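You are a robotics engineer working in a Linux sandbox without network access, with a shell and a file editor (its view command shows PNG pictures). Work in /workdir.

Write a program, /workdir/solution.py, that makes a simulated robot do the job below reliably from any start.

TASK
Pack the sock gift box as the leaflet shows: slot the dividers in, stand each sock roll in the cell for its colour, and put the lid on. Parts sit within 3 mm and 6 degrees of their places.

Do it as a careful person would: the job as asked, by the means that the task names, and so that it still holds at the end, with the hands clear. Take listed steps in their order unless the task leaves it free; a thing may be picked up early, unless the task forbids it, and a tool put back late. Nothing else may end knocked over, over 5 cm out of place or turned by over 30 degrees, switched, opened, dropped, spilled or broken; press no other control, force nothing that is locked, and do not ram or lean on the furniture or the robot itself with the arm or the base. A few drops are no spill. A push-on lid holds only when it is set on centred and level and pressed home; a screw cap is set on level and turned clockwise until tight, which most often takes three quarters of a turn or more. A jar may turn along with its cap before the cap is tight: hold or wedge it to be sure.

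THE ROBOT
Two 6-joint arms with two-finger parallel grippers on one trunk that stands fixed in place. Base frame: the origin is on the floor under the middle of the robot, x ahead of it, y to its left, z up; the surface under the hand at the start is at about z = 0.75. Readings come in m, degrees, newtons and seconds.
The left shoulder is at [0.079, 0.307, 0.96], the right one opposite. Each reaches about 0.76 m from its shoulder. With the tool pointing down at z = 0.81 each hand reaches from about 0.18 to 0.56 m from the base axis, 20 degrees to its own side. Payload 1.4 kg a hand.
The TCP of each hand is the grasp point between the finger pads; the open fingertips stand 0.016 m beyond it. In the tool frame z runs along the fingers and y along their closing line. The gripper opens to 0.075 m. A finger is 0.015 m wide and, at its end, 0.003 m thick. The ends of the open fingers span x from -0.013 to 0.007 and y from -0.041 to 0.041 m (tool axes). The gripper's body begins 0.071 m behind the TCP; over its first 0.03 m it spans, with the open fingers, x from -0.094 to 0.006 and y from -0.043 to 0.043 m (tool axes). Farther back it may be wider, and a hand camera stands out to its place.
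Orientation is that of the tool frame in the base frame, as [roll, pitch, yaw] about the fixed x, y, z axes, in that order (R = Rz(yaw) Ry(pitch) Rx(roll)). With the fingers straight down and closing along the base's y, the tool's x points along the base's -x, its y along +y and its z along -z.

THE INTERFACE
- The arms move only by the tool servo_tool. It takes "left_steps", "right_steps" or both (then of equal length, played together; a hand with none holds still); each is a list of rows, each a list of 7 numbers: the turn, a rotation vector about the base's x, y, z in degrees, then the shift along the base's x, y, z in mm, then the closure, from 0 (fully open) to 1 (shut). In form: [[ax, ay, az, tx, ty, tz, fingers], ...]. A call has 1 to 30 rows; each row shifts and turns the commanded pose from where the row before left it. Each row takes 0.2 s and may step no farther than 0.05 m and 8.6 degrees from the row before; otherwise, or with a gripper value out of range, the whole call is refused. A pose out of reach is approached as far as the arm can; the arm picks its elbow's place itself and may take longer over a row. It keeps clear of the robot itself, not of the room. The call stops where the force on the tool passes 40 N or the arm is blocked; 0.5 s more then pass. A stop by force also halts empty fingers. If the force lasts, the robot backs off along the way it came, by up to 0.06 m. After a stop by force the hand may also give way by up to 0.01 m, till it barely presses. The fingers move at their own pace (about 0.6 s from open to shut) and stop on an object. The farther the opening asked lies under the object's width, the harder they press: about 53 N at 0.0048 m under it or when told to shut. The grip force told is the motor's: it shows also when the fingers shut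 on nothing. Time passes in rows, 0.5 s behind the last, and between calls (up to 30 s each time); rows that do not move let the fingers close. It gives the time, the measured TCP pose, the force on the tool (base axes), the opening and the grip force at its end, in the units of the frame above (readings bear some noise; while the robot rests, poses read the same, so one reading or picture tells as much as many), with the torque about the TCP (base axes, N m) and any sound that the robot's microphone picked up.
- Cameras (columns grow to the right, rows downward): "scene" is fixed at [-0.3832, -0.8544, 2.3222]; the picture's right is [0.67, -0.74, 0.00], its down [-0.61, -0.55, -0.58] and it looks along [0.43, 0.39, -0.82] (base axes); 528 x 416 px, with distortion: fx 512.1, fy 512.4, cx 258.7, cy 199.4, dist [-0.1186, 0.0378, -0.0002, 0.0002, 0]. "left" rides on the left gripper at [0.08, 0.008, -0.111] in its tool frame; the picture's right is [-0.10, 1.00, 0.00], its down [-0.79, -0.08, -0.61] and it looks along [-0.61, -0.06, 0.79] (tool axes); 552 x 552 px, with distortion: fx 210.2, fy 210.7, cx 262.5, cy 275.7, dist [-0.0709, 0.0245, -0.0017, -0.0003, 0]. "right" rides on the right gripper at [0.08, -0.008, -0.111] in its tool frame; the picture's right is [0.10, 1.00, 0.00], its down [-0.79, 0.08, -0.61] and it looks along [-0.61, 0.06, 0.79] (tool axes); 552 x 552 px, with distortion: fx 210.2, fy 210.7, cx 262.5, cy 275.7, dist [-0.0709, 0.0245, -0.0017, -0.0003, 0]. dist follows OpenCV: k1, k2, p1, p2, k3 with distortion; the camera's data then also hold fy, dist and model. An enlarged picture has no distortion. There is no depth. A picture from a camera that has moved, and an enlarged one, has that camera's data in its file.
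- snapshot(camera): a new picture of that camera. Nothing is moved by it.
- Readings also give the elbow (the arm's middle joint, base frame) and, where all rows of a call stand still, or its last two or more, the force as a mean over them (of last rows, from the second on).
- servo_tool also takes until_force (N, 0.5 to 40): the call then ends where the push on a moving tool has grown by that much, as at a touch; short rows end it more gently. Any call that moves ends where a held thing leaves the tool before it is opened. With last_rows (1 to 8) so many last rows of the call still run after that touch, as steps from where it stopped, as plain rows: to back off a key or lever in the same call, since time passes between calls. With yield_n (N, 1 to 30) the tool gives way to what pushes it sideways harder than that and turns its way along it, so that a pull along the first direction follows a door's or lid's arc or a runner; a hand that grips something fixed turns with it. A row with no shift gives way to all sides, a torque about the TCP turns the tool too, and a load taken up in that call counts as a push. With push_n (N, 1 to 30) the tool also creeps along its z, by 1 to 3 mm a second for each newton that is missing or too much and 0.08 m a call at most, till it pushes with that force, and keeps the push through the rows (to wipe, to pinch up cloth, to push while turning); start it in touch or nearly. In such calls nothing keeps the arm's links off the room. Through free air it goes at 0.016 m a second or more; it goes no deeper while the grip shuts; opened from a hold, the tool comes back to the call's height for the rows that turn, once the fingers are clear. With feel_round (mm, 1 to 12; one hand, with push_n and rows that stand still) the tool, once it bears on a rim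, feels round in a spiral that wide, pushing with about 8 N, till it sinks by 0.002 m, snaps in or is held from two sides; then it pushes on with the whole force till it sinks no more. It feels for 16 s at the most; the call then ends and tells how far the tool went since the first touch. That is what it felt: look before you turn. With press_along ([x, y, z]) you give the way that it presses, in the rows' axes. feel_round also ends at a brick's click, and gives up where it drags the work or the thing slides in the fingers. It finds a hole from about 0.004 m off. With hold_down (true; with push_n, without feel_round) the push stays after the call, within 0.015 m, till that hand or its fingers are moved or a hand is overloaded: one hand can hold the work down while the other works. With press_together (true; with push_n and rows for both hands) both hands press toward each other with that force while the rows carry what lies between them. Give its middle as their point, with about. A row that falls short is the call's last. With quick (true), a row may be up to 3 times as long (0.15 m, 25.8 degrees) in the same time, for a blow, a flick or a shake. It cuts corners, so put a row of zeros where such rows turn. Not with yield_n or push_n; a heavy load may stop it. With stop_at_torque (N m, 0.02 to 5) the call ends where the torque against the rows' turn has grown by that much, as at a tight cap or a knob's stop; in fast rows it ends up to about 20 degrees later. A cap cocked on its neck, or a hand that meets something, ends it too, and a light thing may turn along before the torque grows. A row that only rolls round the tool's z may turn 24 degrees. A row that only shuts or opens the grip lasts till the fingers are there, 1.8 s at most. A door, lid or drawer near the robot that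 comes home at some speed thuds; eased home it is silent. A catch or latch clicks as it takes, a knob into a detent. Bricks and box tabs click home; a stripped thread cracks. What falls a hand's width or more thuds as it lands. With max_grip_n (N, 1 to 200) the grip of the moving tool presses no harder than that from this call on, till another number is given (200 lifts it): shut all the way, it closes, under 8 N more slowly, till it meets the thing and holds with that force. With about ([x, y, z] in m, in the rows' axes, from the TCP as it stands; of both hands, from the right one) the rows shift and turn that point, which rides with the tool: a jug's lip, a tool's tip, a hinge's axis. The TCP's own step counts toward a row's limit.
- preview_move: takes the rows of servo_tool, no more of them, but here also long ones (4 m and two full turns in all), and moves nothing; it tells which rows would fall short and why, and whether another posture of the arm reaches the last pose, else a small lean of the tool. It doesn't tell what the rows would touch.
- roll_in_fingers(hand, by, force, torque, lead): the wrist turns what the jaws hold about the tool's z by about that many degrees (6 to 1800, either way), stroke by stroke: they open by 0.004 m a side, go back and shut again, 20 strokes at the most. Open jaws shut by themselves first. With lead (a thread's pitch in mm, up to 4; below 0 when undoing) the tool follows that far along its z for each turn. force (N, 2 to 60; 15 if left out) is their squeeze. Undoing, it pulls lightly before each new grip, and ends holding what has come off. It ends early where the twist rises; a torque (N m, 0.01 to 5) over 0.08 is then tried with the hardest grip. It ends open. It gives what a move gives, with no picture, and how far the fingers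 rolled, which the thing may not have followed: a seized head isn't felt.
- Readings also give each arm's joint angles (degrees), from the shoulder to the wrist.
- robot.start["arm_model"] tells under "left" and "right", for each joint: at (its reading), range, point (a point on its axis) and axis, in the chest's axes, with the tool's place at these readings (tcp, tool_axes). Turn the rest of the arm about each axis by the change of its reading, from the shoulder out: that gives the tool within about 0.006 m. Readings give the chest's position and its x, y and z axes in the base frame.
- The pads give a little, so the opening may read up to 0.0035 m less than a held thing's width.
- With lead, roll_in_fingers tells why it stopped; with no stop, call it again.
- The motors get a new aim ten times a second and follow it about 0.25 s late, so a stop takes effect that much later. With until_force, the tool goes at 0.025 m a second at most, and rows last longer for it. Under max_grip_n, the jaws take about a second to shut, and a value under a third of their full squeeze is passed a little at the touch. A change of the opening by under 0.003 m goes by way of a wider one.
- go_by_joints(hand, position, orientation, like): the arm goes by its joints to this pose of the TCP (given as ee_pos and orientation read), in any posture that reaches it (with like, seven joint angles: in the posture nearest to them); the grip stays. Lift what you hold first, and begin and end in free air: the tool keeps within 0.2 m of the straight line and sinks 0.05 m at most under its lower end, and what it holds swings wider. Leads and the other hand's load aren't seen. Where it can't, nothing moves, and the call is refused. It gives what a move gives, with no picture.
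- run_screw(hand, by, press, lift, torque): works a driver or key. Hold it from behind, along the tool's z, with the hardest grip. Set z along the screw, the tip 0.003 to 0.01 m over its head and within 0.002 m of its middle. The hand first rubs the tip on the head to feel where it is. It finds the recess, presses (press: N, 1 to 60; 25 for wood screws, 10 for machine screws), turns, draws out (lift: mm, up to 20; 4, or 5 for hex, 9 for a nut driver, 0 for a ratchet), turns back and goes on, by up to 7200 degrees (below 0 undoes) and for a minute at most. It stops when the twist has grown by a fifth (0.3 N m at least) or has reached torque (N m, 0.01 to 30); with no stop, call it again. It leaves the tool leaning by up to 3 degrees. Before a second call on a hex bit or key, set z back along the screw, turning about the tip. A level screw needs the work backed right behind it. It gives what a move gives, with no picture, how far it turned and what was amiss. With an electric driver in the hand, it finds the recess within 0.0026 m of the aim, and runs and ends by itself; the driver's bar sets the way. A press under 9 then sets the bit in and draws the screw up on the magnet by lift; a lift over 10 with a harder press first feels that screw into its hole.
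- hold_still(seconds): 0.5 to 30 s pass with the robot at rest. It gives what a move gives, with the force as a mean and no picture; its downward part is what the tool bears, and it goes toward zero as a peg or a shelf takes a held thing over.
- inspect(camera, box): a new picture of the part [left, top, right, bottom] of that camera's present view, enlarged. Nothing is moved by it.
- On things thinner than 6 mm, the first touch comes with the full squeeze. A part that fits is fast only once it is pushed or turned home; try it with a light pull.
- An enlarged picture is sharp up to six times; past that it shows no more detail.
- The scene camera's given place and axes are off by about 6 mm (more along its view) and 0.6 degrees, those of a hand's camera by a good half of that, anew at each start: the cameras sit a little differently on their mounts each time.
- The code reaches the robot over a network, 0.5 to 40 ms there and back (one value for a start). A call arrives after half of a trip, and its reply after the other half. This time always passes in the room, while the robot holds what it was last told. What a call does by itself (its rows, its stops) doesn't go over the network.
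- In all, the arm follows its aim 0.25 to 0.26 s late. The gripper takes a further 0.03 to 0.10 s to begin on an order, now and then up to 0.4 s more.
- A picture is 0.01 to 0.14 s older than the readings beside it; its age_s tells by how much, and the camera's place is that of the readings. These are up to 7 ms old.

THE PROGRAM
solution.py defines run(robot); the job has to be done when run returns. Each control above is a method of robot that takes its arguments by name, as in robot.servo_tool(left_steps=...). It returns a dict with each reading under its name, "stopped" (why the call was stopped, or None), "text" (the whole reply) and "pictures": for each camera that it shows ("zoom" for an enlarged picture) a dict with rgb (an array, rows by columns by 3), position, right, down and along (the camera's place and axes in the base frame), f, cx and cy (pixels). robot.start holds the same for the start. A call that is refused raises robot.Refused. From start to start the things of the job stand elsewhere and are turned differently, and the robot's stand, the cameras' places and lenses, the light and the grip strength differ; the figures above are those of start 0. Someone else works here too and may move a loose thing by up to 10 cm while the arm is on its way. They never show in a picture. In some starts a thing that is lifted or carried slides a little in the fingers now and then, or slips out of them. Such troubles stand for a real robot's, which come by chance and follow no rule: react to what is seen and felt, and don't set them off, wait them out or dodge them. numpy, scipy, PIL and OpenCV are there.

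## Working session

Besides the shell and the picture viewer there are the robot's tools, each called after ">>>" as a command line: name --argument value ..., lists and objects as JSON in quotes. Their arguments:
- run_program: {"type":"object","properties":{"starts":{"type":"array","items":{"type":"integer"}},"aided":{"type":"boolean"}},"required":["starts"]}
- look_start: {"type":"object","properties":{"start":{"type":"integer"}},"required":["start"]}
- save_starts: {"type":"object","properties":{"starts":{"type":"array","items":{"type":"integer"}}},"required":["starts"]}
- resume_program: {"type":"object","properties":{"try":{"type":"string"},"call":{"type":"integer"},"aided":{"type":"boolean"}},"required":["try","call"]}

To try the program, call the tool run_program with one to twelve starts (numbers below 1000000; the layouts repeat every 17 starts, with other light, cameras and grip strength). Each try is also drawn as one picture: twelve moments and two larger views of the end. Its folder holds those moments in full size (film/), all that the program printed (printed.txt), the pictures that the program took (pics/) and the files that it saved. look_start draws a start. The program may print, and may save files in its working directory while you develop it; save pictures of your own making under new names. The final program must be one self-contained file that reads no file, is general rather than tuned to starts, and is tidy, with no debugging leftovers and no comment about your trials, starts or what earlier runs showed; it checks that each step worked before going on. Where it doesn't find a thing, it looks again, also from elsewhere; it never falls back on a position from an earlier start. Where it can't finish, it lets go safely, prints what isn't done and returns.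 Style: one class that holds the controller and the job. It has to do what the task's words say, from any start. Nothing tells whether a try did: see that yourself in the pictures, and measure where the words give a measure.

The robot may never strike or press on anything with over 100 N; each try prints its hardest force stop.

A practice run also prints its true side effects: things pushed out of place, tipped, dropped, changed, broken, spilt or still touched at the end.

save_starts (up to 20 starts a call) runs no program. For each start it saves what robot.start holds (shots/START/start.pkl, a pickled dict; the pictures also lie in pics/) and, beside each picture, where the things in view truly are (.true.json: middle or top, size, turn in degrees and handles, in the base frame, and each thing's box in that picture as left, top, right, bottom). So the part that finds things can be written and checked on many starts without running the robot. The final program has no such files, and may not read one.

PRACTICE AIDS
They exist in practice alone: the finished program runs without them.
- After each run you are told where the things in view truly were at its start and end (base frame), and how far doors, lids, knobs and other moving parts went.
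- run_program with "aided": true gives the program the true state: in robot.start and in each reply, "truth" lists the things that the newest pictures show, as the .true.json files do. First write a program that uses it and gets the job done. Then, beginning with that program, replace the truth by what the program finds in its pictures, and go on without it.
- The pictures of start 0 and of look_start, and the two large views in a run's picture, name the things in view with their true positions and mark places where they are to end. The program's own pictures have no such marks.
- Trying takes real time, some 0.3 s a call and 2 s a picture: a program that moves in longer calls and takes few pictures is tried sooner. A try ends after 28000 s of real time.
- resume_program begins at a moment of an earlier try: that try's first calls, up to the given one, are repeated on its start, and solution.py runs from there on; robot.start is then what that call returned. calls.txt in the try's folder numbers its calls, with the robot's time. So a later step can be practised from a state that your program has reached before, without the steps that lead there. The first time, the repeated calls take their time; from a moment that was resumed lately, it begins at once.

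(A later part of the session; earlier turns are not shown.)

```bash
cd /workdir; cat dev/src/3_motion.py dev/src/4_sight.py
```

```text
class GiftBoxPacker:
    """The controller of both arms and the packing job."""

    def __init__(self, robot):
        self.robot = robot
        self.state = robot.start
        self.arms = {side: self.new_arm(side) for side in ("left", "right")}
        self.left, self.right = self.arms["left"], self.arms["right"]
        self.box = None
        # The doubt about the left and the right joints' errors and the box's x, y and heading.
        self.doubt = np.diag(np.square([2.0, 2.0, 2.0, 2.5, 2.0, 2.5] * 2 + [200, 200, 60]))
        self.dividers_in = []
        self.loose_dividers = []
        self.cells = [Record(colour=colour, place=upright((x * 1.005, y * 1.005, FLOOR)))
                      for row, x in zip(PATTERN, grid_lines(3)[::-1])
                      for colour, y in zip(row, grid_lines(4)[::-1])]
        self.rolls = []
        self.free_spots = []
        self.lid = None

    # ------------------------------------------------------------- the arms

    def new_arm(self, side):
        reading = self.reading(side)
        camera = self.camera_pose(self.robot.start["pictures"][side])
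        return Record(side=side, command=reading, width=JAW, mount=inverse(reading) @ camera,
                      errors=np.zeros(6), sighted=False, load=None, taken_at=None)

    def reading(self, side):
        pose = frame(np.array(self.state[side + "_ee_pos"]) * 1000)
        angles = self.state[side + "_orientation"]
        pose[:3, :3] = Rotation.from_euler("xyz", angles, degrees=True).as_matrix()
        return pose

    def opening(self, arm):
        return 1000 * self.state[arm.side + "_opening"]

    def tool(self, arm):
        """Where the tool truly is: its reading, corrected by the joints' learnt errors."""
        return self.with_errors(arm.side, self.reading(arm.side), arm.errors)

    @staticmethod
    def with_errors(side, pose, errors):
        joints = joint_angles(side, pose)
        return pose @ inverse(tool_pose(side, joints)) @ tool_pose(side, joints + errors)

    @staticmethod
    def slack(arm, *poses):
        """How far the joints stay from their limits, and the camera from the arm's base, in these poses."""
        joints = np.array([joint_angles(arm.side, pose) for pose in poses])
        read = joints - arm.errors
        folded = min(length((pose @ arm.mount)[:3, 3] - arm_base(arm.side)) for pose in poses)
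        return min((read - JOINT_LOW).min(), (JOINT_HIGH - read).min(),
                   (joints[:, 2].min() - JOINT_LOW[2]) / 3, (folded - 98) / 3)

    def drive(self, arm, commands, stride=30.0, rest=1, **options):
        """Pass through commanded poses in as few calls as can be. False if a call was stopped."""
        closure = float(np.clip(1 - arm.width / JAW, 0, 1))
        rows = []
        for command in commands:
            change = difference(arm.command, command)
            count = int(max(length(change[:3]) / stride, length(change[3:]) / 8.0)) + 1
            rows += [[*(np.roll(change, 3) / count).tolist(), closure]] * count
            arm.command = command
        rows += [[0.0] * 6 + [closure]] * rest
        for first in range(0, len(rows), 30):
            steps = {arm.side + "_steps": rows[first:first + 30]}
            self.state = self.robot.servo_tool(**steps, **options)
            if self.state["stopped"] or "out of reach" in self.state["text"]:
                arm.command = self.reading(arm.side)
                return False
        return True

    def play(self, arm, goals, **options):
        """Pass through true tool poses."""
        return self.drive(arm, [self.with_errors(arm.side, goal, -arm.errors) for goal in goals], **options)

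    def nudge(self, arm, change, **options):
        return self.drive(arm, [moved(arm.command, np.asarray(change, float))], **options)

    def steer(self, arm, miss, step):
        """One step against a miss. The command creeps on until it overcomes the joints' friction."""
        change = 0.8 * miss
        change[2] = np.clip(miss[2], -step, step)
        return self.nudge(arm, change, stride=12.0)

    def lift(self, arm, height, stride=10.0):
        """Rise straight up; the command leads by what the joints' friction takes."""
        lag = self.reading(arm.side)[2, 3] - arm.command[2, 3]
        return self.nudge(arm, (0, 0, height + lag + 4, 0, 0, 0), stride=stride)

    def bears(self, arm, force=3.0):
        """Whether the tool, or what it holds, rests on something."""
        lag = self.reading(arm.side)[2, 3] - arm.command[2, 3]
        return lag > 9 + 1.5 * force or lag > 2 and self.state[arm.side + "_force"][2] > force

    def settle(self, arm, goal, within=0.7, step=12.0):
        """Steer to a pose by the readings. False if the tool comes to bear on something first."""
        for _ in range(5 + int(abs(goal[2, 3] - self.tool(arm)[2, 3]) / step)):
            miss = difference(self.tool(arm), goal)
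            if max(length(miss[:2]), abs(miss[2]) / 2, length(miss[3:])) < within:
                break
            if not self.steer(arm, miss, step) or self.bears(arm):
                return False
        return True

    def lower(self, arm, goal):
        """Go straight down to a pose, and on until the tool stalls. How far above the pose that is."""
        stall, miss = 0.0, difference(self.tool(arm), goal)
        for _ in range(40):
            if stall > 4.5 or miss[2] > 8 or self.bears(arm):
                break
            self.steer(arm, np.r_[miss[:2], -3.5, miss[3:]], 3.5)
            before, miss = miss, difference(self.tool(arm), goal)
            stall = max(0.0, stall + 3.1 - (miss[2] - before[2]))
        return -miss[2]

    def wiggle(self, arm, radius):
        """Circle, so that what has caught on a chamfer slides down it. How far the tool sank."""
        before = self.tool(arm)[2, 3]
        angles = np.radians(np.arange(0, 900, 60))
        circle = radius * np.c_[round_about(angles)[0], np.outer(np.sin(1.5 * angles), (0, 0, 0.3))]
        self.drive(arm, [*(moved(arm.command, change) for change in circle), arm.command])
        return before - self.tool(arm)[2, 3]

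    def slide_home(self, arm, goal):
        """Lower the held part to a tool pose, easing it over what it catches on. True once it is there."""
        height = self.lower(arm, goal)
        while height > 6:
            self.note("caught", height)
            if self.wiggle(arm, 2.5) < 3.5 and self.wiggle(arm, 4) < 2.5:
                return False
            eased = self.tool(arm)[2, 3] - goal[2, 3]
            height = self.lower(arm, goal)
            self.note("eased", eased, height)
            if height > max(6, eased - 4):
                return False
        self.note("home", height)
        return True

    def press(self, arm, force):
        """Lean straight down on what the tool rests on: each soft joint is wound up by its share."""
        rest = self.reading(arm.side)
        levers = np.degrees([self.with_errors(arm.side, rest, unit)[2, 3] - rest[2, 3] for unit in np.eye(6)])
        self.drive(arm, [self.with_errors(arm.side, rest, -force * levers * JOINT_GIVE)], stride=8.0)
        self.note("pressed", difference(rest, self.reading(arm.side)), self.state[arm.side + "_force"])
        self.drive(arm, [self.reading(arm.side)], stride=12.0)

    def within_reach(self, arm, pose):
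        """The pose, with the tool leaned outward or inward as far as the arm's joints ask."""
        outward = upright((0, 0, 0), bearing(arm.side, pose[:, 3]))[:3, :3] @ (0, -1, 0)
        for lean in sorted(range(-30, 31, 2), key=abs):
            leaned = moved(pose, np.r_[0, 0, 0, lean * outward])
            if self.slack(arm, leaned) > 4:
                return leaned
        return pose

    def swing_path(self, arm, goal, height):
        """A way that rises to `height` above the table and swings about the arm's base to over the goal."""
        ends = [raised(pose, max(0.0, TABLE + height - pose[2, 3])) for pose in (self.tool(arm), goal)]
        swings = [bearing(arm.side, pose[:, 3]) for pose in ends]
        outward = [inverse(upright(arm_base(arm.side), swing)) @ pose for swing, pose in zip(swings, ends)]
        leans = [inverse(upright(pose[:3, 3], heading_of(pose))) @ pose for pose in outward]
        first, last = (np.r_[swing, pose[:3, 3], heading_of(pose)] for swing, pose in zip(swings, outward))
        change = difference(*ends)
        count = int(max(length(change[:3]) / 38, length(change[3:]) / 7.5, abs(last[4] - first[4]) / 12)) + 1
        path = []
        for share in np.arange(count + 1) / count:
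            swing, *at, heading = first + share * (last - first)
            path.append(upright(arm_base(arm.side), swing) @ upright(at, heading)
                        @ moved(leans[0], share * difference(*leans)))
        return [self.within_reach(arm, pose) for pose in path]

    def travel(self, arm, goal, height=CARRY):
        for _ in range(3):
            if self.play(arm, [*self.swing_path(arm, goal, height), goal], stride=46.0):
                return
            if length(difference(self.tool(arm), goal)) < 20:
                return
            height += 30 * bool(self.state["stopped"])
            goal = self.within_reach(arm, goal)
        raise RuntimeError(f"the {arm.side} arm can't get to where it has to")

    def set_jaws(self, arm, width, force=200):
        rest = 1 + int(abs(width - self.opening(arm)) / 25) + 4 * (width == 0)
        arm.width = width
        self.drive(arm, [], rest=rest, max_grip_n=force)

    def grasp(self, arm, widths, force):
        """Shut the jaws on a part and lift it a little. Whether they hold something of these widths."""
        arm.taken_at, wide = self.tool(arm), arm.width
        self.set_jaws(arm, widths[1] + 2)
        self.set_jaws(arm, 0, force)
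        if not widths[0] < self.opening(arm) < widths[1]:
            self.set_jaws(arm, wide)
        self.lift(arm, 22, stride=8.0)
        return widths[0] < self.opening(arm) < widths[1]

    def let_go(self, arm, width, rise):
        """Ease the push, open the jaws and rise."""
        self.drive(arm, [self.reading(arm.side)], rest=0)
        self.set_jaws(arm, width)
        arm.load = None
        self.lift(arm, rise)

    def lookout(self, arm, x, y, height, tilt=0.0, heading=None):
        """The nearest reachable pose to one with the tool over (x, y)."""
        at = np.array([x, y, TABLE + height])
        heading = bearing(arm.side, at) if heading is None else heading
        outward = upright(at, bearing(arm.side, at))
        for shift, lean in sorted(product(range(-300, 151, 10), range(0, 41, 4)),
                                  key=lambda choice: abs(choice[0]) + 2.5 * abs(choice[1] - tilt)):
            pose = hand_frame(carry(outward, (shift, 0, 0)), heading, lean)
            if self.slack(arm, pose) > 6:
                break
        return pose

    def park(self, arm):
        """Move an arm out to its own side, clear of the other arm and the work."""
        at = (250, 1.7 * arm_base(arm.side)[1], TABLE + 200)
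        if length(self.tool(arm)[:3, 3] - at) > 30:
            self.travel(arm, hand_frame(at, 0, 0))

    # ----------------------------------------------------------- the cameras

    @staticmethod
    def camera_pose(picture):
        pose = frame(np.array(picture["position"]) * 1000)
        axes = np.array([picture["right"], picture["down"], picture["along"]]).T
        pose[:3, :3] = Rotation.from_matrix(axes).as_matrix()
        return pose

    def look(self, arm, points, margin=18):
        """An enlarged picture around these points, by an arm's camera or (None) the scene camera."""
        camera = arm.side if arm else "scene"
        lens = self.robot.start["pictures"][camera]
        pose = self.tool(arm) @ arm.mount if arm else self.camera_pose(lens)
        seen = carry(inverse(pose), points)
        flat = np.clip(seen[:, :2] / np.maximum(seen[:, 2:], 10), -1.6, 1.6)
        square = (flat ** 2).sum(axis=1, keepdims=True)
        k1, k2 = lens.get("dist", (0, 0))[:2]
        pixels = flat * (1 + k1 * square + k2 * square ** 2) * lens["f"] + (lens["cx"], lens["cy"])
        size = np.array(lens["rgb"].shape[1::-1])
        low = np.clip(pixels.min(axis=0) - margin, 0, size - 60)
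        high = np.clip(pixels.max(axis=0) + margin, low + 60, size)
        reply = self.robot.inspect(camera=camera, box=[int(v) for v in (*low, *high)])
        picture = reply["pictures"]["zoom"]
        rgb = cv2.GaussianBlur(np.asarray(picture["rgb"], np.float32), (0, 0), 0.6)
        usable = np.zeros(rgb.shape[:2], np.uint8)
        usable[3:-3, 3:-3] = 1
        view = Record(rgb=rgb, usable=usable, pose=pose, focal=picture["f"],
                      centre=np.array([picture["cx"], picture["cy"]]))
        if arm:
            view = masked(view, [carry(self.tool(arm), part) for part in self.hand_solids(arm)])
        return view

    def hand_solids(self, arm):
        """The fingers and the gripper's body, a little enlarged, in the tool's frame."""
        half = self.opening(arm) / 2
        sections = (((9, -5, 18, 5), (9, -35, -12, 9)), ((9, -35, -12, 9), (9, -96, -52, 28)))
        solids = [[(x, s * (half + y), z) for front, back, z, thick in section
                   for x in (front, back) for y in (-1.5, thick)]
                  for section in sections for s in (-1, 1)]
        return solids + [list(product((9, -96), (-half - 40, half + 40), (-52, -140)))]

    def calibrate_mount(self, arm):
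        """Find where the camera sits on the hand from the open fingers in its picture."""
        self.set_jaws(arm, JAW)
        tool = self.tool(arm)
        model = partial(finger_edges, opening=self.opening(arm))
        view = self.look(arm, carry(tool, model(None)[:, :3]), margin=14)
        view.usable[3:-3, 3:-3] = 1
        image = 60 * np.log(view.rgb.max(axis=2).clip(0, 120) + 20)
        _, normal, _ = trace(view, tool, model(None))
        shifts = np.array(list(product(np.arange(-12.0, 12.1), repeat=3)))
        pixels = project(view, carry(tool, model(None)[:, :3] + shifts[:, None]))
        contrast = sample(image, pixels + 2.5 * normal) - sample(image, pixels - 2.5 * normal)
        start = tool @ frame(shifts[contrast.clip(0, 30).sum(axis=1).argmax()])
        fingers = fit(view, image, model, tool, (4, 4, 4, 0.2, 0.2, 0.2), (5, 3, 2.5), start=start)
        if fingers.support < 0.75:
            return False
        arm.mount = inverse(fingers.pose) @ view.pose
        return True

    def watch(self, arm, x, y, distance=300.0):
        """Take the camera to where it has a place on the table in clear view beside the fingers."""
        self.make_way(arm)
        for tilt in range(5, 61, 5):
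            aim = hand_frame((x, y, TABLE + 30), bearing(arm.side, (x, y)) / 2, tilt)
            pose = aim @ frame((0.16 * distance - 80, 0, 111 - distance))
            if self.slack(arm, pose) > 6:
                break
        arm.width = 0
        self.travel(arm, pose)

    def surveys(self, arm, about, closely=False):
        """Views of an arm's half of the table from one place after another, the nearest to `about` first."""
        side = np.sign(arm_base(arm.side)[1])
        stops = sorted(product((450, 600, 300), side * np.array([420, 130])),
                       key=lambda stop: length(np.subtract(stop, about[:2])))
        parts = list(product(((-85, 8), (-8, 85)), ((-125, -37), (-53, 35)))) if closely else [((-85, 85), (-125, 35))]
        for distance, (x, y) in product((310, 240), stops):
            self.watch(arm, x, y, distance)
            for across, down in parts:
                yield self.look(arm, carry(self.tool(arm) @ arm.mount, np.c_[across, down, (100, 100)]), 0)

    def make_way(self, arm):
        self.park(self.left if arm is self.right else self.right)

    # --------------------------------------------------------------- the box

    def fit_box(self, view, start, spread, reaches=(6, 4, 3, 2)):
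        """Fit the box, with what is in it, to a view."""
        tops = [carry(start @ roll.cell.place, roll_solid(RIM - FLOOR - 2, 3.0))
                for roll in self.rolls if roll.cell]
        model = partial(box_edges, dividers=self.dividers_in)
        return fit(masked(view, tops), whiteness(view), model, start, spread, reaches)

    def spot_box(self, view, guess, spread, span, turns):
        """The box's fit in a view, within `span` of a guess; None if it isn't there."""
        image = whiteness(view)
        if span > 20:
            starts = [fit(view, image, box_outline, pose, spread, (16, 12, 8, 5)).pose for _, pose in
                      search(view, image, box_outline, guess, span, turns, 3.0, blur=1.3, keep=4)]
        else:
            model = partial(box_edges, dividers=self.dividers_in)
            starts = [guess, self.fit_box(view, guess, spread, (16, 12, 8)).pose,
                      search(view, image, model, guess, span, turns, 1.0, blur=1.2)[0][1]]
        best = max((self.fit_box(view, start, spread) for start in starts), key=weight_of)
        for _ in range(3):
            if best.support < 0.93:
                best = max(best, *(self.fit_box(view, best.pose @ frame(s * 4 * unit), spread, (9, 6, 4, 3, 2))
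                                   for unit, s in product(np.eye(3), (-1, 1))), key=weight_of)
        self.note("box", offset(guess, best.pose), best.support, best.count, best.doubt)
        needed = 30 if length(offset(guess, best.pose)) < 7 else 55
        return best if best.support > 0.6 and best.count > needed else None

    def look_at_box(self, arm, box, beyond):
        view = self.look(arm, carry(box, block(np.add(BOX_RIM, beyond), SHOULDER, RIM)), margin=10)
        return masked(view, [carry(self.tool(arm), arm.load)] if arm.load is not None else [])

    def sight_box(self, arm):
        """Look at the box from where the hand is. Its pose as this arm has to aim for it, or None."""
        spread = (8, 8, 4, 1.5, 1.5, 3) if arm.sighted else (15, 15, 10, 4, 4, 5)
        for span, turns in ((12, (-2, 0, 2)), (130, range(-32, 33, 4)))[not arm.sighted:]:
            found = self.spot_box(self.look_at_box(arm, self.box, span / 2), self.box, spread, span, turns)
            if found is not None:
                seen = inverse(self.tool(arm)) @ found.pose
                self.learn(arm, found.pose, found.doubt)
                return self.tool(arm) @ seen
        return None

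    def track_box(self, arm, box):
        """The box's pose after a small step of the hand; None if it has been moved meanwhile."""
        found = self.fit_box(self.look_at_box(arm, box, 4), box, (4, 4, 3, 1, 1, 1.5), (9, 6, 4, 3, 2))
        change = offset(box, found.pose)
        self.note("track", change, found.support, found.count, found.doubt)
        if found.support < 0.6 or found.count < 24 or length(change[:2]) > 6:
            return None
        return found.pose

    def learn(self, arm, seen, blur):
        """Update the joints' errors and the box's place: the box stands level on the table."""
        joints = joint_angles(arm.side, self.tool(arm))
        grasp = inverse(tool_pose(arm.side, joints)) @ seen
        first = 0 if arm is self.left else 6
        slopes = np.zeros((6, 15))
        slopes[(0, 1, 5), (12, 13, 14)] = -1
        for k, unit in enumerate(np.eye(6)):
            slopes[:, first + k] = difference(seen, tool_pose(arm.side, joints + 0.1 * unit) @ grasp) / 0.1
        miss = difference(seen, self.box)
        strayed = length(miss[:2]) + 2 * abs(miss[5]) > (10 if arm.sighted else 60)
        doubt = self.doubt + np.diag(np.square([0.06] * 12 + ([200, 200, 60] if strayed else [1, 1, 0.4])))
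        noise = np.diag(np.square((2, 2, 1.5, 0.4, 0.4, 0.7)) + np.square(blur))
        gain = doubt @ slopes.T @ np.linalg.inv(slopes @ doubt @ slopes.T + noise)
        left, right, (x, y, turn) = np.split(gain @ miss, (6, 12))
        self.left.errors, self.right.errors = self.left.errors + left, self.right.errors + right
        self.box = moved(self.box, np.array([x, y, 0, 0, 0, turn]))
        self.doubt = doubt - gain @ slopes @ doubt
        arm.sighted = True

    def view_box(self, arm, height=CARRY + 10, back=0.0, turn=0.0, tilt=8.0):
        """Go over the box and look at it; if it isn't there, search the table for it."""
        self.make_way(arm)
        for _ in range(3):
            ahead = bearing(arm.side, self.box[:, 3])
            x, y, _ = carry(upright(self.box[:3, 3], ahead), (-back, 0, 0))
            self.travel(arm, self.lookout(arm, x, y, height, tilt, ahead + turn))
            box = self.sight_box(arm)
            if box is not None:
                return box
            if arm.load is None:
                self.find_box()
            height += 25
        raise RuntimeError("the box can't be seen")

    def find_box(self):
        known = self.box is not None
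        for view in self.surveys(self.right, self.box[:, 3] if known else (450, 0)):
            guess = upright((450, np.clip(view.pose[1, 3], -200, 200), TABLE),
                            heading_of(self.box) if known else 0)
            found = self.spot_box(view, guess, (15, 15, 10, 4, 4, 5), 330, range(-88, 89, 4))
            if found is not None:
                self.box = upright((*found.pose[:2, 3], TABLE), heading_of(found.pose))
                self.doubt[12:, 12:] += np.diag(np.square((200, 200, 60)))
                return
        raise RuntimeError("the box wasn't found")

    def calibrate(self, arm):
        """Learn an arm's camera mount and joint errors from several views of the box."""
        self.make_way(arm)
        ahead = bearing(arm.side, self.box[:, 3])
        for back, aside in ((50, 0), (90, 30), (10, -30), (130, 0), (60, 150)):
            x, y, _ = carry(upright(self.box[:3, 3], ahead), (-back, aside, 0))
            self.travel(arm, self.lookout(arm, x, y, 110), 110)
            if self.calibrate_mount(arm):
                break
        else:
            raise RuntimeError(f"the {arm.side} camera can't make out its fingers")
        for stand in ((260, 0, 0, 5), (150, 120, 0, 35), (CARRY, -40, 45, 5)):
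            self.view_box(arm, *stand)

    def reach_box(self, arm, aim, height):
        """Travel to a tool pose given in the box's frame, until the box is found where it was expected."""
        for _ in range(6):
            self.travel(arm, self.box @ aim, height)
            box = self.sight_box(arm)
            if box is None:
                self.view_box(arm)
            elif length(offset(box @ aim, self.tool(arm))) < 14:
                return box
        raise RuntimeError("the box doesn't stay in its place")

    def guide(self, arm, box, aim, lined_up, step, track=None):
        """Steer to a tool pose given in the box's frame, with a picture after each step.

        Ends when `lined_up` is content with the miss, told in the box's axes, or when
        the tool bears on something. Gives the box's pose, or None if the box got away.
        """
        for _ in range(14):
            miss = difference(inverse(box) @ self.tool(arm), aim)
            self.note("guide", miss)
            if lined_up(miss) or self.bears(arm):
                break
            self.steer(arm, difference(self.tool(arm), raised(box @ aim, -np.clip(miss[2], 0, 2.5))), step)
            box = (track or self.track_box)(arm, box)
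            if box is None:
                break
        return box
```

```bash
cd /workdir; cat dev/src/6_rolls.py dev/src/7_lid.py dev/src/9_run.py
```

```text
    # ------------------------------------------------------------- the rolls

    def pose_of(self, place):
        """Where a roll or a place for one is now; those in the box move with it."""
        return self.box @ place.cell.place if place.cell else place.pose

    def enter_rolls(self, seen):
        """Bring the list of rolls up to date with what a view shows."""
        for sight in seen:
            known = [roll for roll in self.rolls if length(self.pose_of(roll)[:2, 3] - sight.pose[:2, 3]) < 28]
            cells = [cell for cell in self.cells if length(offset(self.box @ cell.place, sight.pose)[:2]) < 20]
            if known:
                known[0].pose = sight.pose
            else:
                self.rolls.append(Record(**vars(sight), cell=cells[0] if cells else None,
                                         done=False, correction=np.zeros(2), misses=0))

    def missing_colours(self):
        return [name for name in COLOURS if sum(roll.colour == name for roll in self.rolls) < 2]

    def find_rolls(self, about):
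        """Survey the table until two upright rolls of each colour are known."""
        for arm, count in ((self.left, 48), (self.right, 24)):
            for k, view in enumerate(islice(self.surveys(arm, about, closely=True), count)):
                self.enter_rolls(spot_rolls(view, np.r_[view.pose[:2, 3], TABLE + 2], 450))
                if k % 4 == 3 and not self.missing_colours():
                    self.note("rolls", *[(roll.colour, roll.pose[:2, 3].round()) for roll in self.rolls if not roll.done])
                    return
        raise RuntimeError("no upright roll was found of: " + ", ".join(self.missing_colours()))

    def clearance(self, arm, tool, place, roll):
        """How far the fingers and the camera stay from other things when the tool has a roll at a place."""
        outline = [(7, z) for z in range(16, -33, -4)] + [(z - 19, z) for z in range(16, -13, -4)] + [(2, 16)]
        half = ROLL_RADIUS + (3.5 if place.cell else 6)
        fingers = [(x, s * (half + np.interp(z, (-32, -12, 16), (16, 8, 3))), z) for x, z in outline for s in (-1, 1)]
        points = carry(tool, [arm.mount[:3, 3], *fingers])
        gaps = [points[:, 2] - TABLE, (np.abs(points) - PLATFORM).max(axis=1) - 10]
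        for pose, top in ((self.box, RIM - 5 * bool(place.cell)), (self.lid, LID_HEIGHT)):
            gaps.append((np.abs(carry(inverse(pose), points)) - (*BOX_OUTER, top)).max(axis=1))
        posts = [(self.pose_of(other), ROLL_RADIUS, ROLL_HEIGHT) for other in self.rolls if other is not roll]
        for pose, radius, top in [(self.lid, BOW_RADIUS, BOW_TOP), *posts]:
            beside = points - carry(pose, (0, 0, top))
            gaps.append(np.maximum(length(beside[:, :2]) - radius, beside[:, 2]))
        camera, *fingers = np.min(gaps, axis=0)
        return min(camera - 18, *fingers)

    def rate_grips(self, arm, place, roll):
        """For each tilt, how comfortably an arm gets at a roll at a place, and with which heading."""
        pose = self.pose_of(place)
        ratings = np.full((len(TILTS), 2), -np.inf)
        for (k, tilt), turn in product(enumerate(TILTS), (0, 10, -10, 22, -22, 35, -35, 50, -50, 70, -70)):
            heading = bearing(arm.side, pose[:, 3]) + turn
            tool = facing(pose, heading) @ top_grip(tilt, ROLL_GRIP)
            slack = self.slack(arm, tool, raised(tool, 45))
            ease = slack > 2 and min(slack - 2, self.clearance(arm, tool, place, roll) - 1, 4)
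            if ease > 0 and ease - abs(turn) / 100 > ratings[k, 0]:
                ratings[k] = ease - abs(turn) / 100, heading
        return ratings

    def next_move(self):
        """The next carry of a roll: to its cell, or to where the next one can take it there.

        The cells farthest from the left arm come first, while the box is still open to view.
        """
        taken = [roll.cell for roll in self.rolls]
        empty = [Record(cell=cell) for cell in self.cells if all(cell is not other for other in taken)]
        spots = [Record(cell=None, pose=pose) for pose in self.free_spots
                 if all(length(offset(pose, self.pose_of(roll))[:2]) > 50 for roll in self.rolls)
                 and all((np.abs(offset(thing, pose)[:2]) - BOX_OUTER).max() > 28 for thing in (self.box, self.lid))]
        waiting = [roll for roll in self.rolls if not roll.done]
        places = waiting + empty + spots
        rate = cache(lambda side, p, r: self.rate_grips(self.arms[side], places[p], waiting[r] if p == r else None))

        def best_move(r, start, end):
            moves = []
            for side, arm in self.arms.items():
                take, put = (rate(side, p, r if p == r else -1) for p in (start, end))
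                merit = np.minimum(take[:, 0], put[:, 0]) - 0.04 * np.abs(TILTS - 22) - waiting[r].misses
                k = merit.argmax()
                moves.append(Record(merit=merit[k] - 0.3 * (arm is self.right), arm=arm, roll=waiting[r],
                                    place=places[end], tilt=TILTS[k], take=take[k, 1], put=put[k, 1]))
            return max(moves, key=lambda move: move.merit)

        def relay(r, via, end):
            move = best_move(r, r, via)
            move.merit = min(move.merit, best_move(r, via, end).merit) - 0.3 * (places[via].cell is None)
            return move

        free = range(len(waiting), len(places))
        ends = sorted((p for p, place in enumerate(places) if place.cell),
                      key=lambda p: -length(self.pose_of(places[p])[:2, 3] - arm_base("left")[:2]))
        for least, end in product((2, 0, -np.inf), ends):
            suited = [r for r, roll in enumerate(waiting) if roll.colour == places[end].cell.colour]
            if end in free:
                choices = ((best_move(r, r, end) for r in suited),
                           (relay(r, via, end) for r, via in product(suited, free) if via != end))
            elif end in suited:
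                choices = ([best_move(end, end, end)],)
            else:
                choices = ([best_move(end, end, via) for via in free if least < 0],)
            for moves in choices:
                move = max(moves, key=lambda move: move.merit, default=None)
                if move and move.merit > least:
                    return move
        raise RuntimeError("the remaining rolls are out of the hands' reach")

    def sight_roll(self, arm, roll):
        """Look for a roll where it should be. Its pose as this arm has to aim for it, or None."""
        at = self.pose_of(roll)[:3, 3]
        for span in (45, 125):
            seen = spot_rolls(self.look(arm, at + block((span, span), 15, ROLL_HEIGHT), 0), at, span)
            self.enter_rolls(seen)
            if seen and length(seen[0].pose[:2, 3] - at[:2]) < 28 and seen[0].colour == roll.colour:
                return seen[0].pose
        self.rolls = [other for other in self.rolls if other is not roll]
        return None

    def take_roll(self, move):
        """Line the jaws up over a roll, grip its top and lift it. Its pose in the hand, or None."""
        arm, roll = move.arm, move.roll
        grip, hover = top_grip(move.tilt, ROLL_GRIP), 38 + 1.8 * max(0, move.tilt - 45)
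        pose = self.pose_of(roll)
        self.make_way(arm)
        arm.width = 2 * ROLL_RADIUS + (8 if roll.cell else 12)
        self.travel(arm, raised(facing(pose, move.take) @ grip, hover + 12))
        for attempt in range(6):
            before, pose = pose, self.sight_roll(arm, roll)
            if pose is None:
                return None
            self.note("hover", difference(facing(before, 0), facing(pose, 0)))
            goal = facing(pose, move.take) @ grip
            if attempt and length(pose[:2, 3] - before[:2, 3]) < 3:
                break
            self.settle(arm, raised(goal, hover), 1.5)
        if not roll.cell and self.clearance(arm, goal, roll, roll) < -1.5 or not self.settle(arm, goal):
            return None
        along, _, up, _, pitch, _ = offset(inverse(grip), inverse(self.tool(arm)) @ facing(pose, move.take))
        if not self.grasp(arm, (35, 45), 30):
            return None
        if not roll.cell and lean_of(pose) < 2.2:
            self.free_spots.append(upright(pose[:3, 3]))
        self.rolls = [other for other in self.rolls if other is not roll]
        return self.held_roll(arm, inverse(grip) @ frame((along, 0, up), (0, pitch, 0)))

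    def held_roll(self, arm, held):
        """The roll's pose in the hand, measured by its band; None if the hand is empty."""
        arm.load = None
        if self.opening(arm) < 30:
            return None
        guess = self.tool(arm) @ held
        view = self.look(arm, carry(guess, roll_solid(0, 8)), 0)
        image = 2 * tone(view)
        found = max((fit(view, image, band_edges, guess, (3, 0.6, 4, 0.6, 5, 0.01), (20, 12, 8, 5, 3),
                         start=guess @ frame((0, 0, slid))) for slid in (0, -4, -8)), key=lambda f: f.count)
        self.note("held", offset(guess, found.pose), found.support, self.opening(arm))
        held = inverse(self.tool(arm)) @ found.pose if found.support > 0.6 else held
        arm.load = carry(held, roll_solid(-2, 2))
        return held

    def put_roll(self, move, held):
        """Stand the held roll at its place and let go. False if it was lost on the way."""
        arm, cell = move.arm, move.place.cell

        def lined_up(miss):
            return length(miss[:2]) < 1.8 and length(miss[3:5]) < 1.5 and miss[2] > -5

        for _ in range(5):
            if cell:
                place = frame((*move.roll.correction, 0)) @ facing(cell.place, move.put - heading_of(self.box))
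                base = self.reach_box(arm, raised(place, 68) @ inverse(held), CARRY)
            else:
                place, base = facing(move.place.pose, move.put), np.eye(4)
                self.travel(arm, raised(place, 60) @ inverse(held))
            held = self.held_roll(arm, held)
            if held is None:
                return False
            aim = place @ inverse(held)
            base = self.guide(arm, base, raised(aim, 48), lined_up, 12.0) if cell else base
            if base is not None:
                self.settle(arm, raised(base @ aim, 12), 3.0)
                closer = self.track_box(arm, base) if cell else None
                goal = (base if closer is None else closer) @ aim
                self.settle(arm, raised(goal, 1), 0.55, step=8.0)
                self.note("stood", difference(self.tool(arm), goal))
                if self.tool(arm)[2, 3] - goal[2, 3] < 6:
                    self.let_go(arm, 2 * ROLL_RADIUS + 7, 45 + 1.5 * max(0, move.tilt - 40))
                    return True
            self.lift(arm, 40)
        raise RuntimeError(f"a {move.roll.colour} roll would not go down into its place")

    def judge_roll(self, roll, box, pose, within):
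        """Mark a roll as done if it stands upright in the middle of a cell of its colour."""
        miss = offset(box @ roll.cell.place, facing(pose, heading_of(box)) @ frame((0, 0, ROLL_HEIGHT / 2)))
        self.note("judged", roll.colour, miss - (0, 0, 26, 0, 0, 0))
        roll.done = roll.colour == roll.cell.colour and length(miss[:2]) < within and length(miss[3:5]) < 4
        if roll.colour == roll.cell.colour and not roll.done:
            roll.correction = (roll.correction - 0.5 * miss[:2]).clip(-2, 2)

    def carry_roll(self, move):
        arm, roll, cell = move.arm, move.roll, move.place.cell
        self.note("move", arm.side, roll.colour, self.pose_of(roll)[:2, 3], "to", cell and cell.colour,
                  self.pose_of(move.place)[:2, 3], "tilt", move.tilt, move.take, move.put, move.merit)
        held = self.take_roll(move)
        if held is None:
            roll.misses += 0.5
        elif self.put_roll(move, held):
            roll.cell, roll.pose = cell, self.pose_of(move.place)
            self.rolls.append(roll)
            box = self.sight_box(arm) if cell else None
            box = self.view_box(arm) if cell and box is None else box
            pose = self.sight_roll(arm, roll)
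            if cell and pose is not None:
                self.judge_roll(roll, box, pose, 2.3)

    def check_rolls(self):
        """Measure all rolls in the box from above. Whether each is in its place."""
        box = self.view_box(self.right, 150)
        for roll in list(self.rolls):
            pose = self.sight_roll(self.right, roll)
            if pose is not None and roll.cell:
                self.judge_roll(roll, box, pose, 2.5)
        return self.rolls_done() == len(self.cells)

    def rolls_done(self):
        return sum(roll.done for roll in self.rolls)

    def fill_cells(self):
        about = self.box[:2, 3] + (0, 400)
        for _ in range(60):
            if self.rolls_done() == len(self.cells) and self.check_rolls():
                return
            if self.missing_colours():
                self.find_rolls(about)
            move = self.next_move()
            about = self.pose_of(move.roll)[:2, 3]
            self.carry_roll(move)
        raise RuntimeError("the rolls don't stay in their places")

    # --------------------------------------------------------------- the lid

    def find_lid(self):
        about = self.box[:2, 3] + (200, 0) if self.lid is None else self.lid[:2, 3]
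        for view in self.surveys(self.right, about):
            found = spot_lid(view, upright((*about, TABLE)), (15, 15, 4, 1.5, 1.5, 4), 300, range(-88, 89, 4))
            if found is not None:
                self.lid = upright((*found[:2, 3], TABLE), heading_of(found))
                return
        raise RuntimeError("the lid wasn't found")

    def plan_lid(self, arm):
        """The grip on the bow, and the way round on the box, that suit the arm best."""
        plans = []
        for tilt, turn, put in product(range(10, 57, 3), range(-40, 41, 10), (0, 180)):
            heading = bearing(arm.side, self.lid[:, 3]) + turn - heading_of(self.lid)
            grip = upright((0, 0, 0), heading) @ top_grip(tilt, LID_HEIGHT + 4)
            place = upright((0, 0, SHOULDER), put)
            ends = (self.lid @ grip, self.box @ place @ grip)
            slack = self.slack(arm, *ends, *(raised(end, 65) for end in ends))
            plans.append(Record(merit=min(slack, 7) - 0.1 * abs(tilt - 22) - abs(turn) / 50, grip=grip, place=place))
        return max(plans, key=lambda plan: plan.merit)

    def take_lid(self, arm, plan):
        """Line the jaws up over the bow, grip it and lift the lid. Its pose in the hand, or None."""
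        arm.width = JAW
        planned = self.lid
        self.travel(arm, raised(self.lid @ plan.grip, 65))
        for attempt in range(6):
            view = self.look(arm, carry(self.lid, block(np.add(BOX_OUTER, 25), 0, LID_HEIGHT)))
            pose = spot_lid(view, self.lid, (8, 8, 3, 1.5, 1.5, 3), 110, range(-32, 33, 4))
            if pose is None:
                self.find_lid()
                return None
            self.note("hover", offset(self.lid, pose))
            still, self.lid = length(offset(self.lid, pose)[:2]) < 3, pose
            if length(offset(planned, pose)) > 20:
                return None
            if attempt and still:
                break
            self.settle(arm, raised(pose @ plan.grip, 45), 1.5)
        if not self.settle(arm, self.lid @ plan.grip):
            return None
        held = inverse(self.tool(arm)) @ self.lid
        if not self.grasp(arm, (10, 56), 200):
            return None
        arm.load = carry(held, block(BOX_OUTER, 0, LID_HEIGHT))
        view = self.look(arm, carry(self.tool(arm), arm.load))
        pose = spot_lid(view, self.tool(arm) @ held, (4, 4, 3, 3, 3, 5), 12, range(-44, 45, 4))
        self.note("held", None if pose is None else offset(self.tool(arm) @ held, pose), self.opening(arm))
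        return held if pose is None else inverse(self.tool(arm)) @ pose

    def stand_by(self):
        """Put the left hand beside the box, where its camera sees under the lid. The box as it sees it."""
        arm = self.left
        arm.width = 0
        for _ in range(3):
            x, y = self.box[:2, 3] + (-60, 185)
            self.travel(arm, self.lookout(arm, max(x, 270), y, 200, 12, -15), 200)
            expected, box = self.box, self.sight_box(arm)
            if box is not None and length(offset(expected, box)[:2]) < 20:
                return box
        raise RuntimeError("the box can't be seen")

    def watch_lid(self, scene, guess):
        """The lid's pose in the box's frame as the left camera sees it, or None."""
        lid = scene.box @ guess
        solid = block(np.add(BOX_OUTER, 1), -1, LID_HEIGHT + 1)
        view = self.look(self.left, np.vstack([carry(scene.box, solid), carry(lid, solid)]), 12)
        view = masked(view, [carry(self.tool(self.right), part) for part in self.hand_solids(self.right)])
        lid = spot_lid(view, lid, (8, 8, 6, 4, 4, 3), 30, range(-8, 9, 2))
        if lid is None:
            return None
        if offset(scene.box, lid)[2] > RIM:
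            box = fit(masked(view, [carry(lid, solid)]), whiteness(view), box_outline, scene.box,
                      (3, 3, 0.05, 0.05, 0.05, 1), (9, 6, 4, 3, 2))
            self.note("under", offset(scene.box, box.pose), box.support, box.count)
            if box.support < 0.5:
                return None
            scene.box = box.pose
        self.note("lid", offset(scene.box, lid))
        return inverse(scene.box) @ lid

    def put_lid(self, arm, scene, held, place):
        """Bring the held lid over the box, slide it down the rim and press it home. False if it was lost."""
        clear = RIM - SHOULDER

        def track(_arm, box):
            lid = self.watch_lid(scene, inverse(box) @ self.tool(arm) @ held)
            return None if lid is None else self.tool(arm) @ held @ inverse(lid)

        def lined_up(miss):
            return length(miss[:2]) < 0.8 and abs(miss[5]) < 0.4 and length(miss[3:5]) < 0.7 and miss[2] > -3

        for probe in PROBES:
            self.travel(arm, raised(self.box @ place, clear + 30) @ inverse(held))
            if self.opening(arm) < 10:
                return False
            box = track(arm, self.box)
            if box is not None:
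                held = inverse(self.tool(arm)) @ moved(self.tool(arm) @ held,
                                                       difference(box, self.box) * (0, 0, 0, 1, 1, 1))
                box = track(arm, self.box)
            aim = place @ frame((*probe, 0)) @ inverse(held)
            box = None if box is None else self.guide(arm, box, raised(aim, clear + 8), lined_up, 8.0, track)
            if box is None:
                self.travel(arm, raised(arm.taken_at, 80))
                scene.box = self.stand_by()
            elif self.slide_home(arm, box @ aim):
                self.press(arm, 8)
                return True
        raise RuntimeError("the lid would not go on")

    def seat_lid(self, arm, scene, place):
        """See that the lid is down all round, and press a corner home that isn't."""
        corners = block(np.subtract(BOX_OUTER, 10), LID_HEIGHT, LID_HEIGHT)
        for _ in range(4):
            lid = self.watch_lid(scene, place)
            if lid is None:
                break
            highest = max(carry(lid, corners), key=lambda corner: corner[2])
            if highest[2] < SHOULDER + LID_HEIGHT + 3:
                return
            self.push_down(arm, upright(highest * (0.6, 0.6, 1)), 8)
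        raise RuntimeError("the lid doesn't sit home")

    def close_box(self):
        arm = self.right
        self.park(arm)
        for _ in range(6):
            scene = Record(box=self.stand_by())
            plan = self.plan_lid(arm)
            self.note("plan", plan.merit, 180 - lean_of(plan.grip))
            held = self.take_lid(arm, plan)
            if held is not None and self.put_lid(arm, scene, held, plan.place):
                self.let_go(arm, JAW, 50)
                self.seat_lid(arm, scene, plan.place)
                return
            arm.load = None
        raise RuntimeError("the lid could not be taken")

    # --------------------------------------------------------------- the job

    def note(self, *words):
        pass

    def pack(self):
        self.find_box()
        self.calibrate(self.right)
        self.calibrate(self.left)
        self.make_way(self.right)
        for line in grid_lines(2)[::-1]:
            self.slot_divider(LONG, 1, line)
        for line in grid_lines(3)[[1, 2, 0]]:
            self.slot_divider(SHORT, 0, line)
        self.find_lid()
        self.fill_cells()
        self.close_box()

    def withdraw(self, arm):
        """Set down what a hand still holds where it was taken, and move the hand clear."""
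        try:
            if arm.load is not None:
                self.travel(arm, raised(arm.taken_at, 60))
                self.lower(arm, arm.taken_at)
                self.let_go(arm, min(self.opening(arm) + 14, JAW), 50)
            self.park(arm)
        except (RuntimeError, self.robot.Refused) as trouble:
            print(f"The {arm.side} hand could not be withdrawn: {trouble}.")

    def run(self):
        try:
            self.pack()
            print("The gift box is packed and closed.")
        except (RuntimeError, self.robot.Refused) as trouble:
            print(f"Stopped: {trouble}. Not done: {5 - len(self.dividers_in)} dividers, "
                  f"{len(self.cells) - self.rolls_done()} rolls and the lid.")
        for arm in (self.left, self.right):
            self.withdraw(arm)


def run(robot):
    GiftBoxPacker(robot).run()
```

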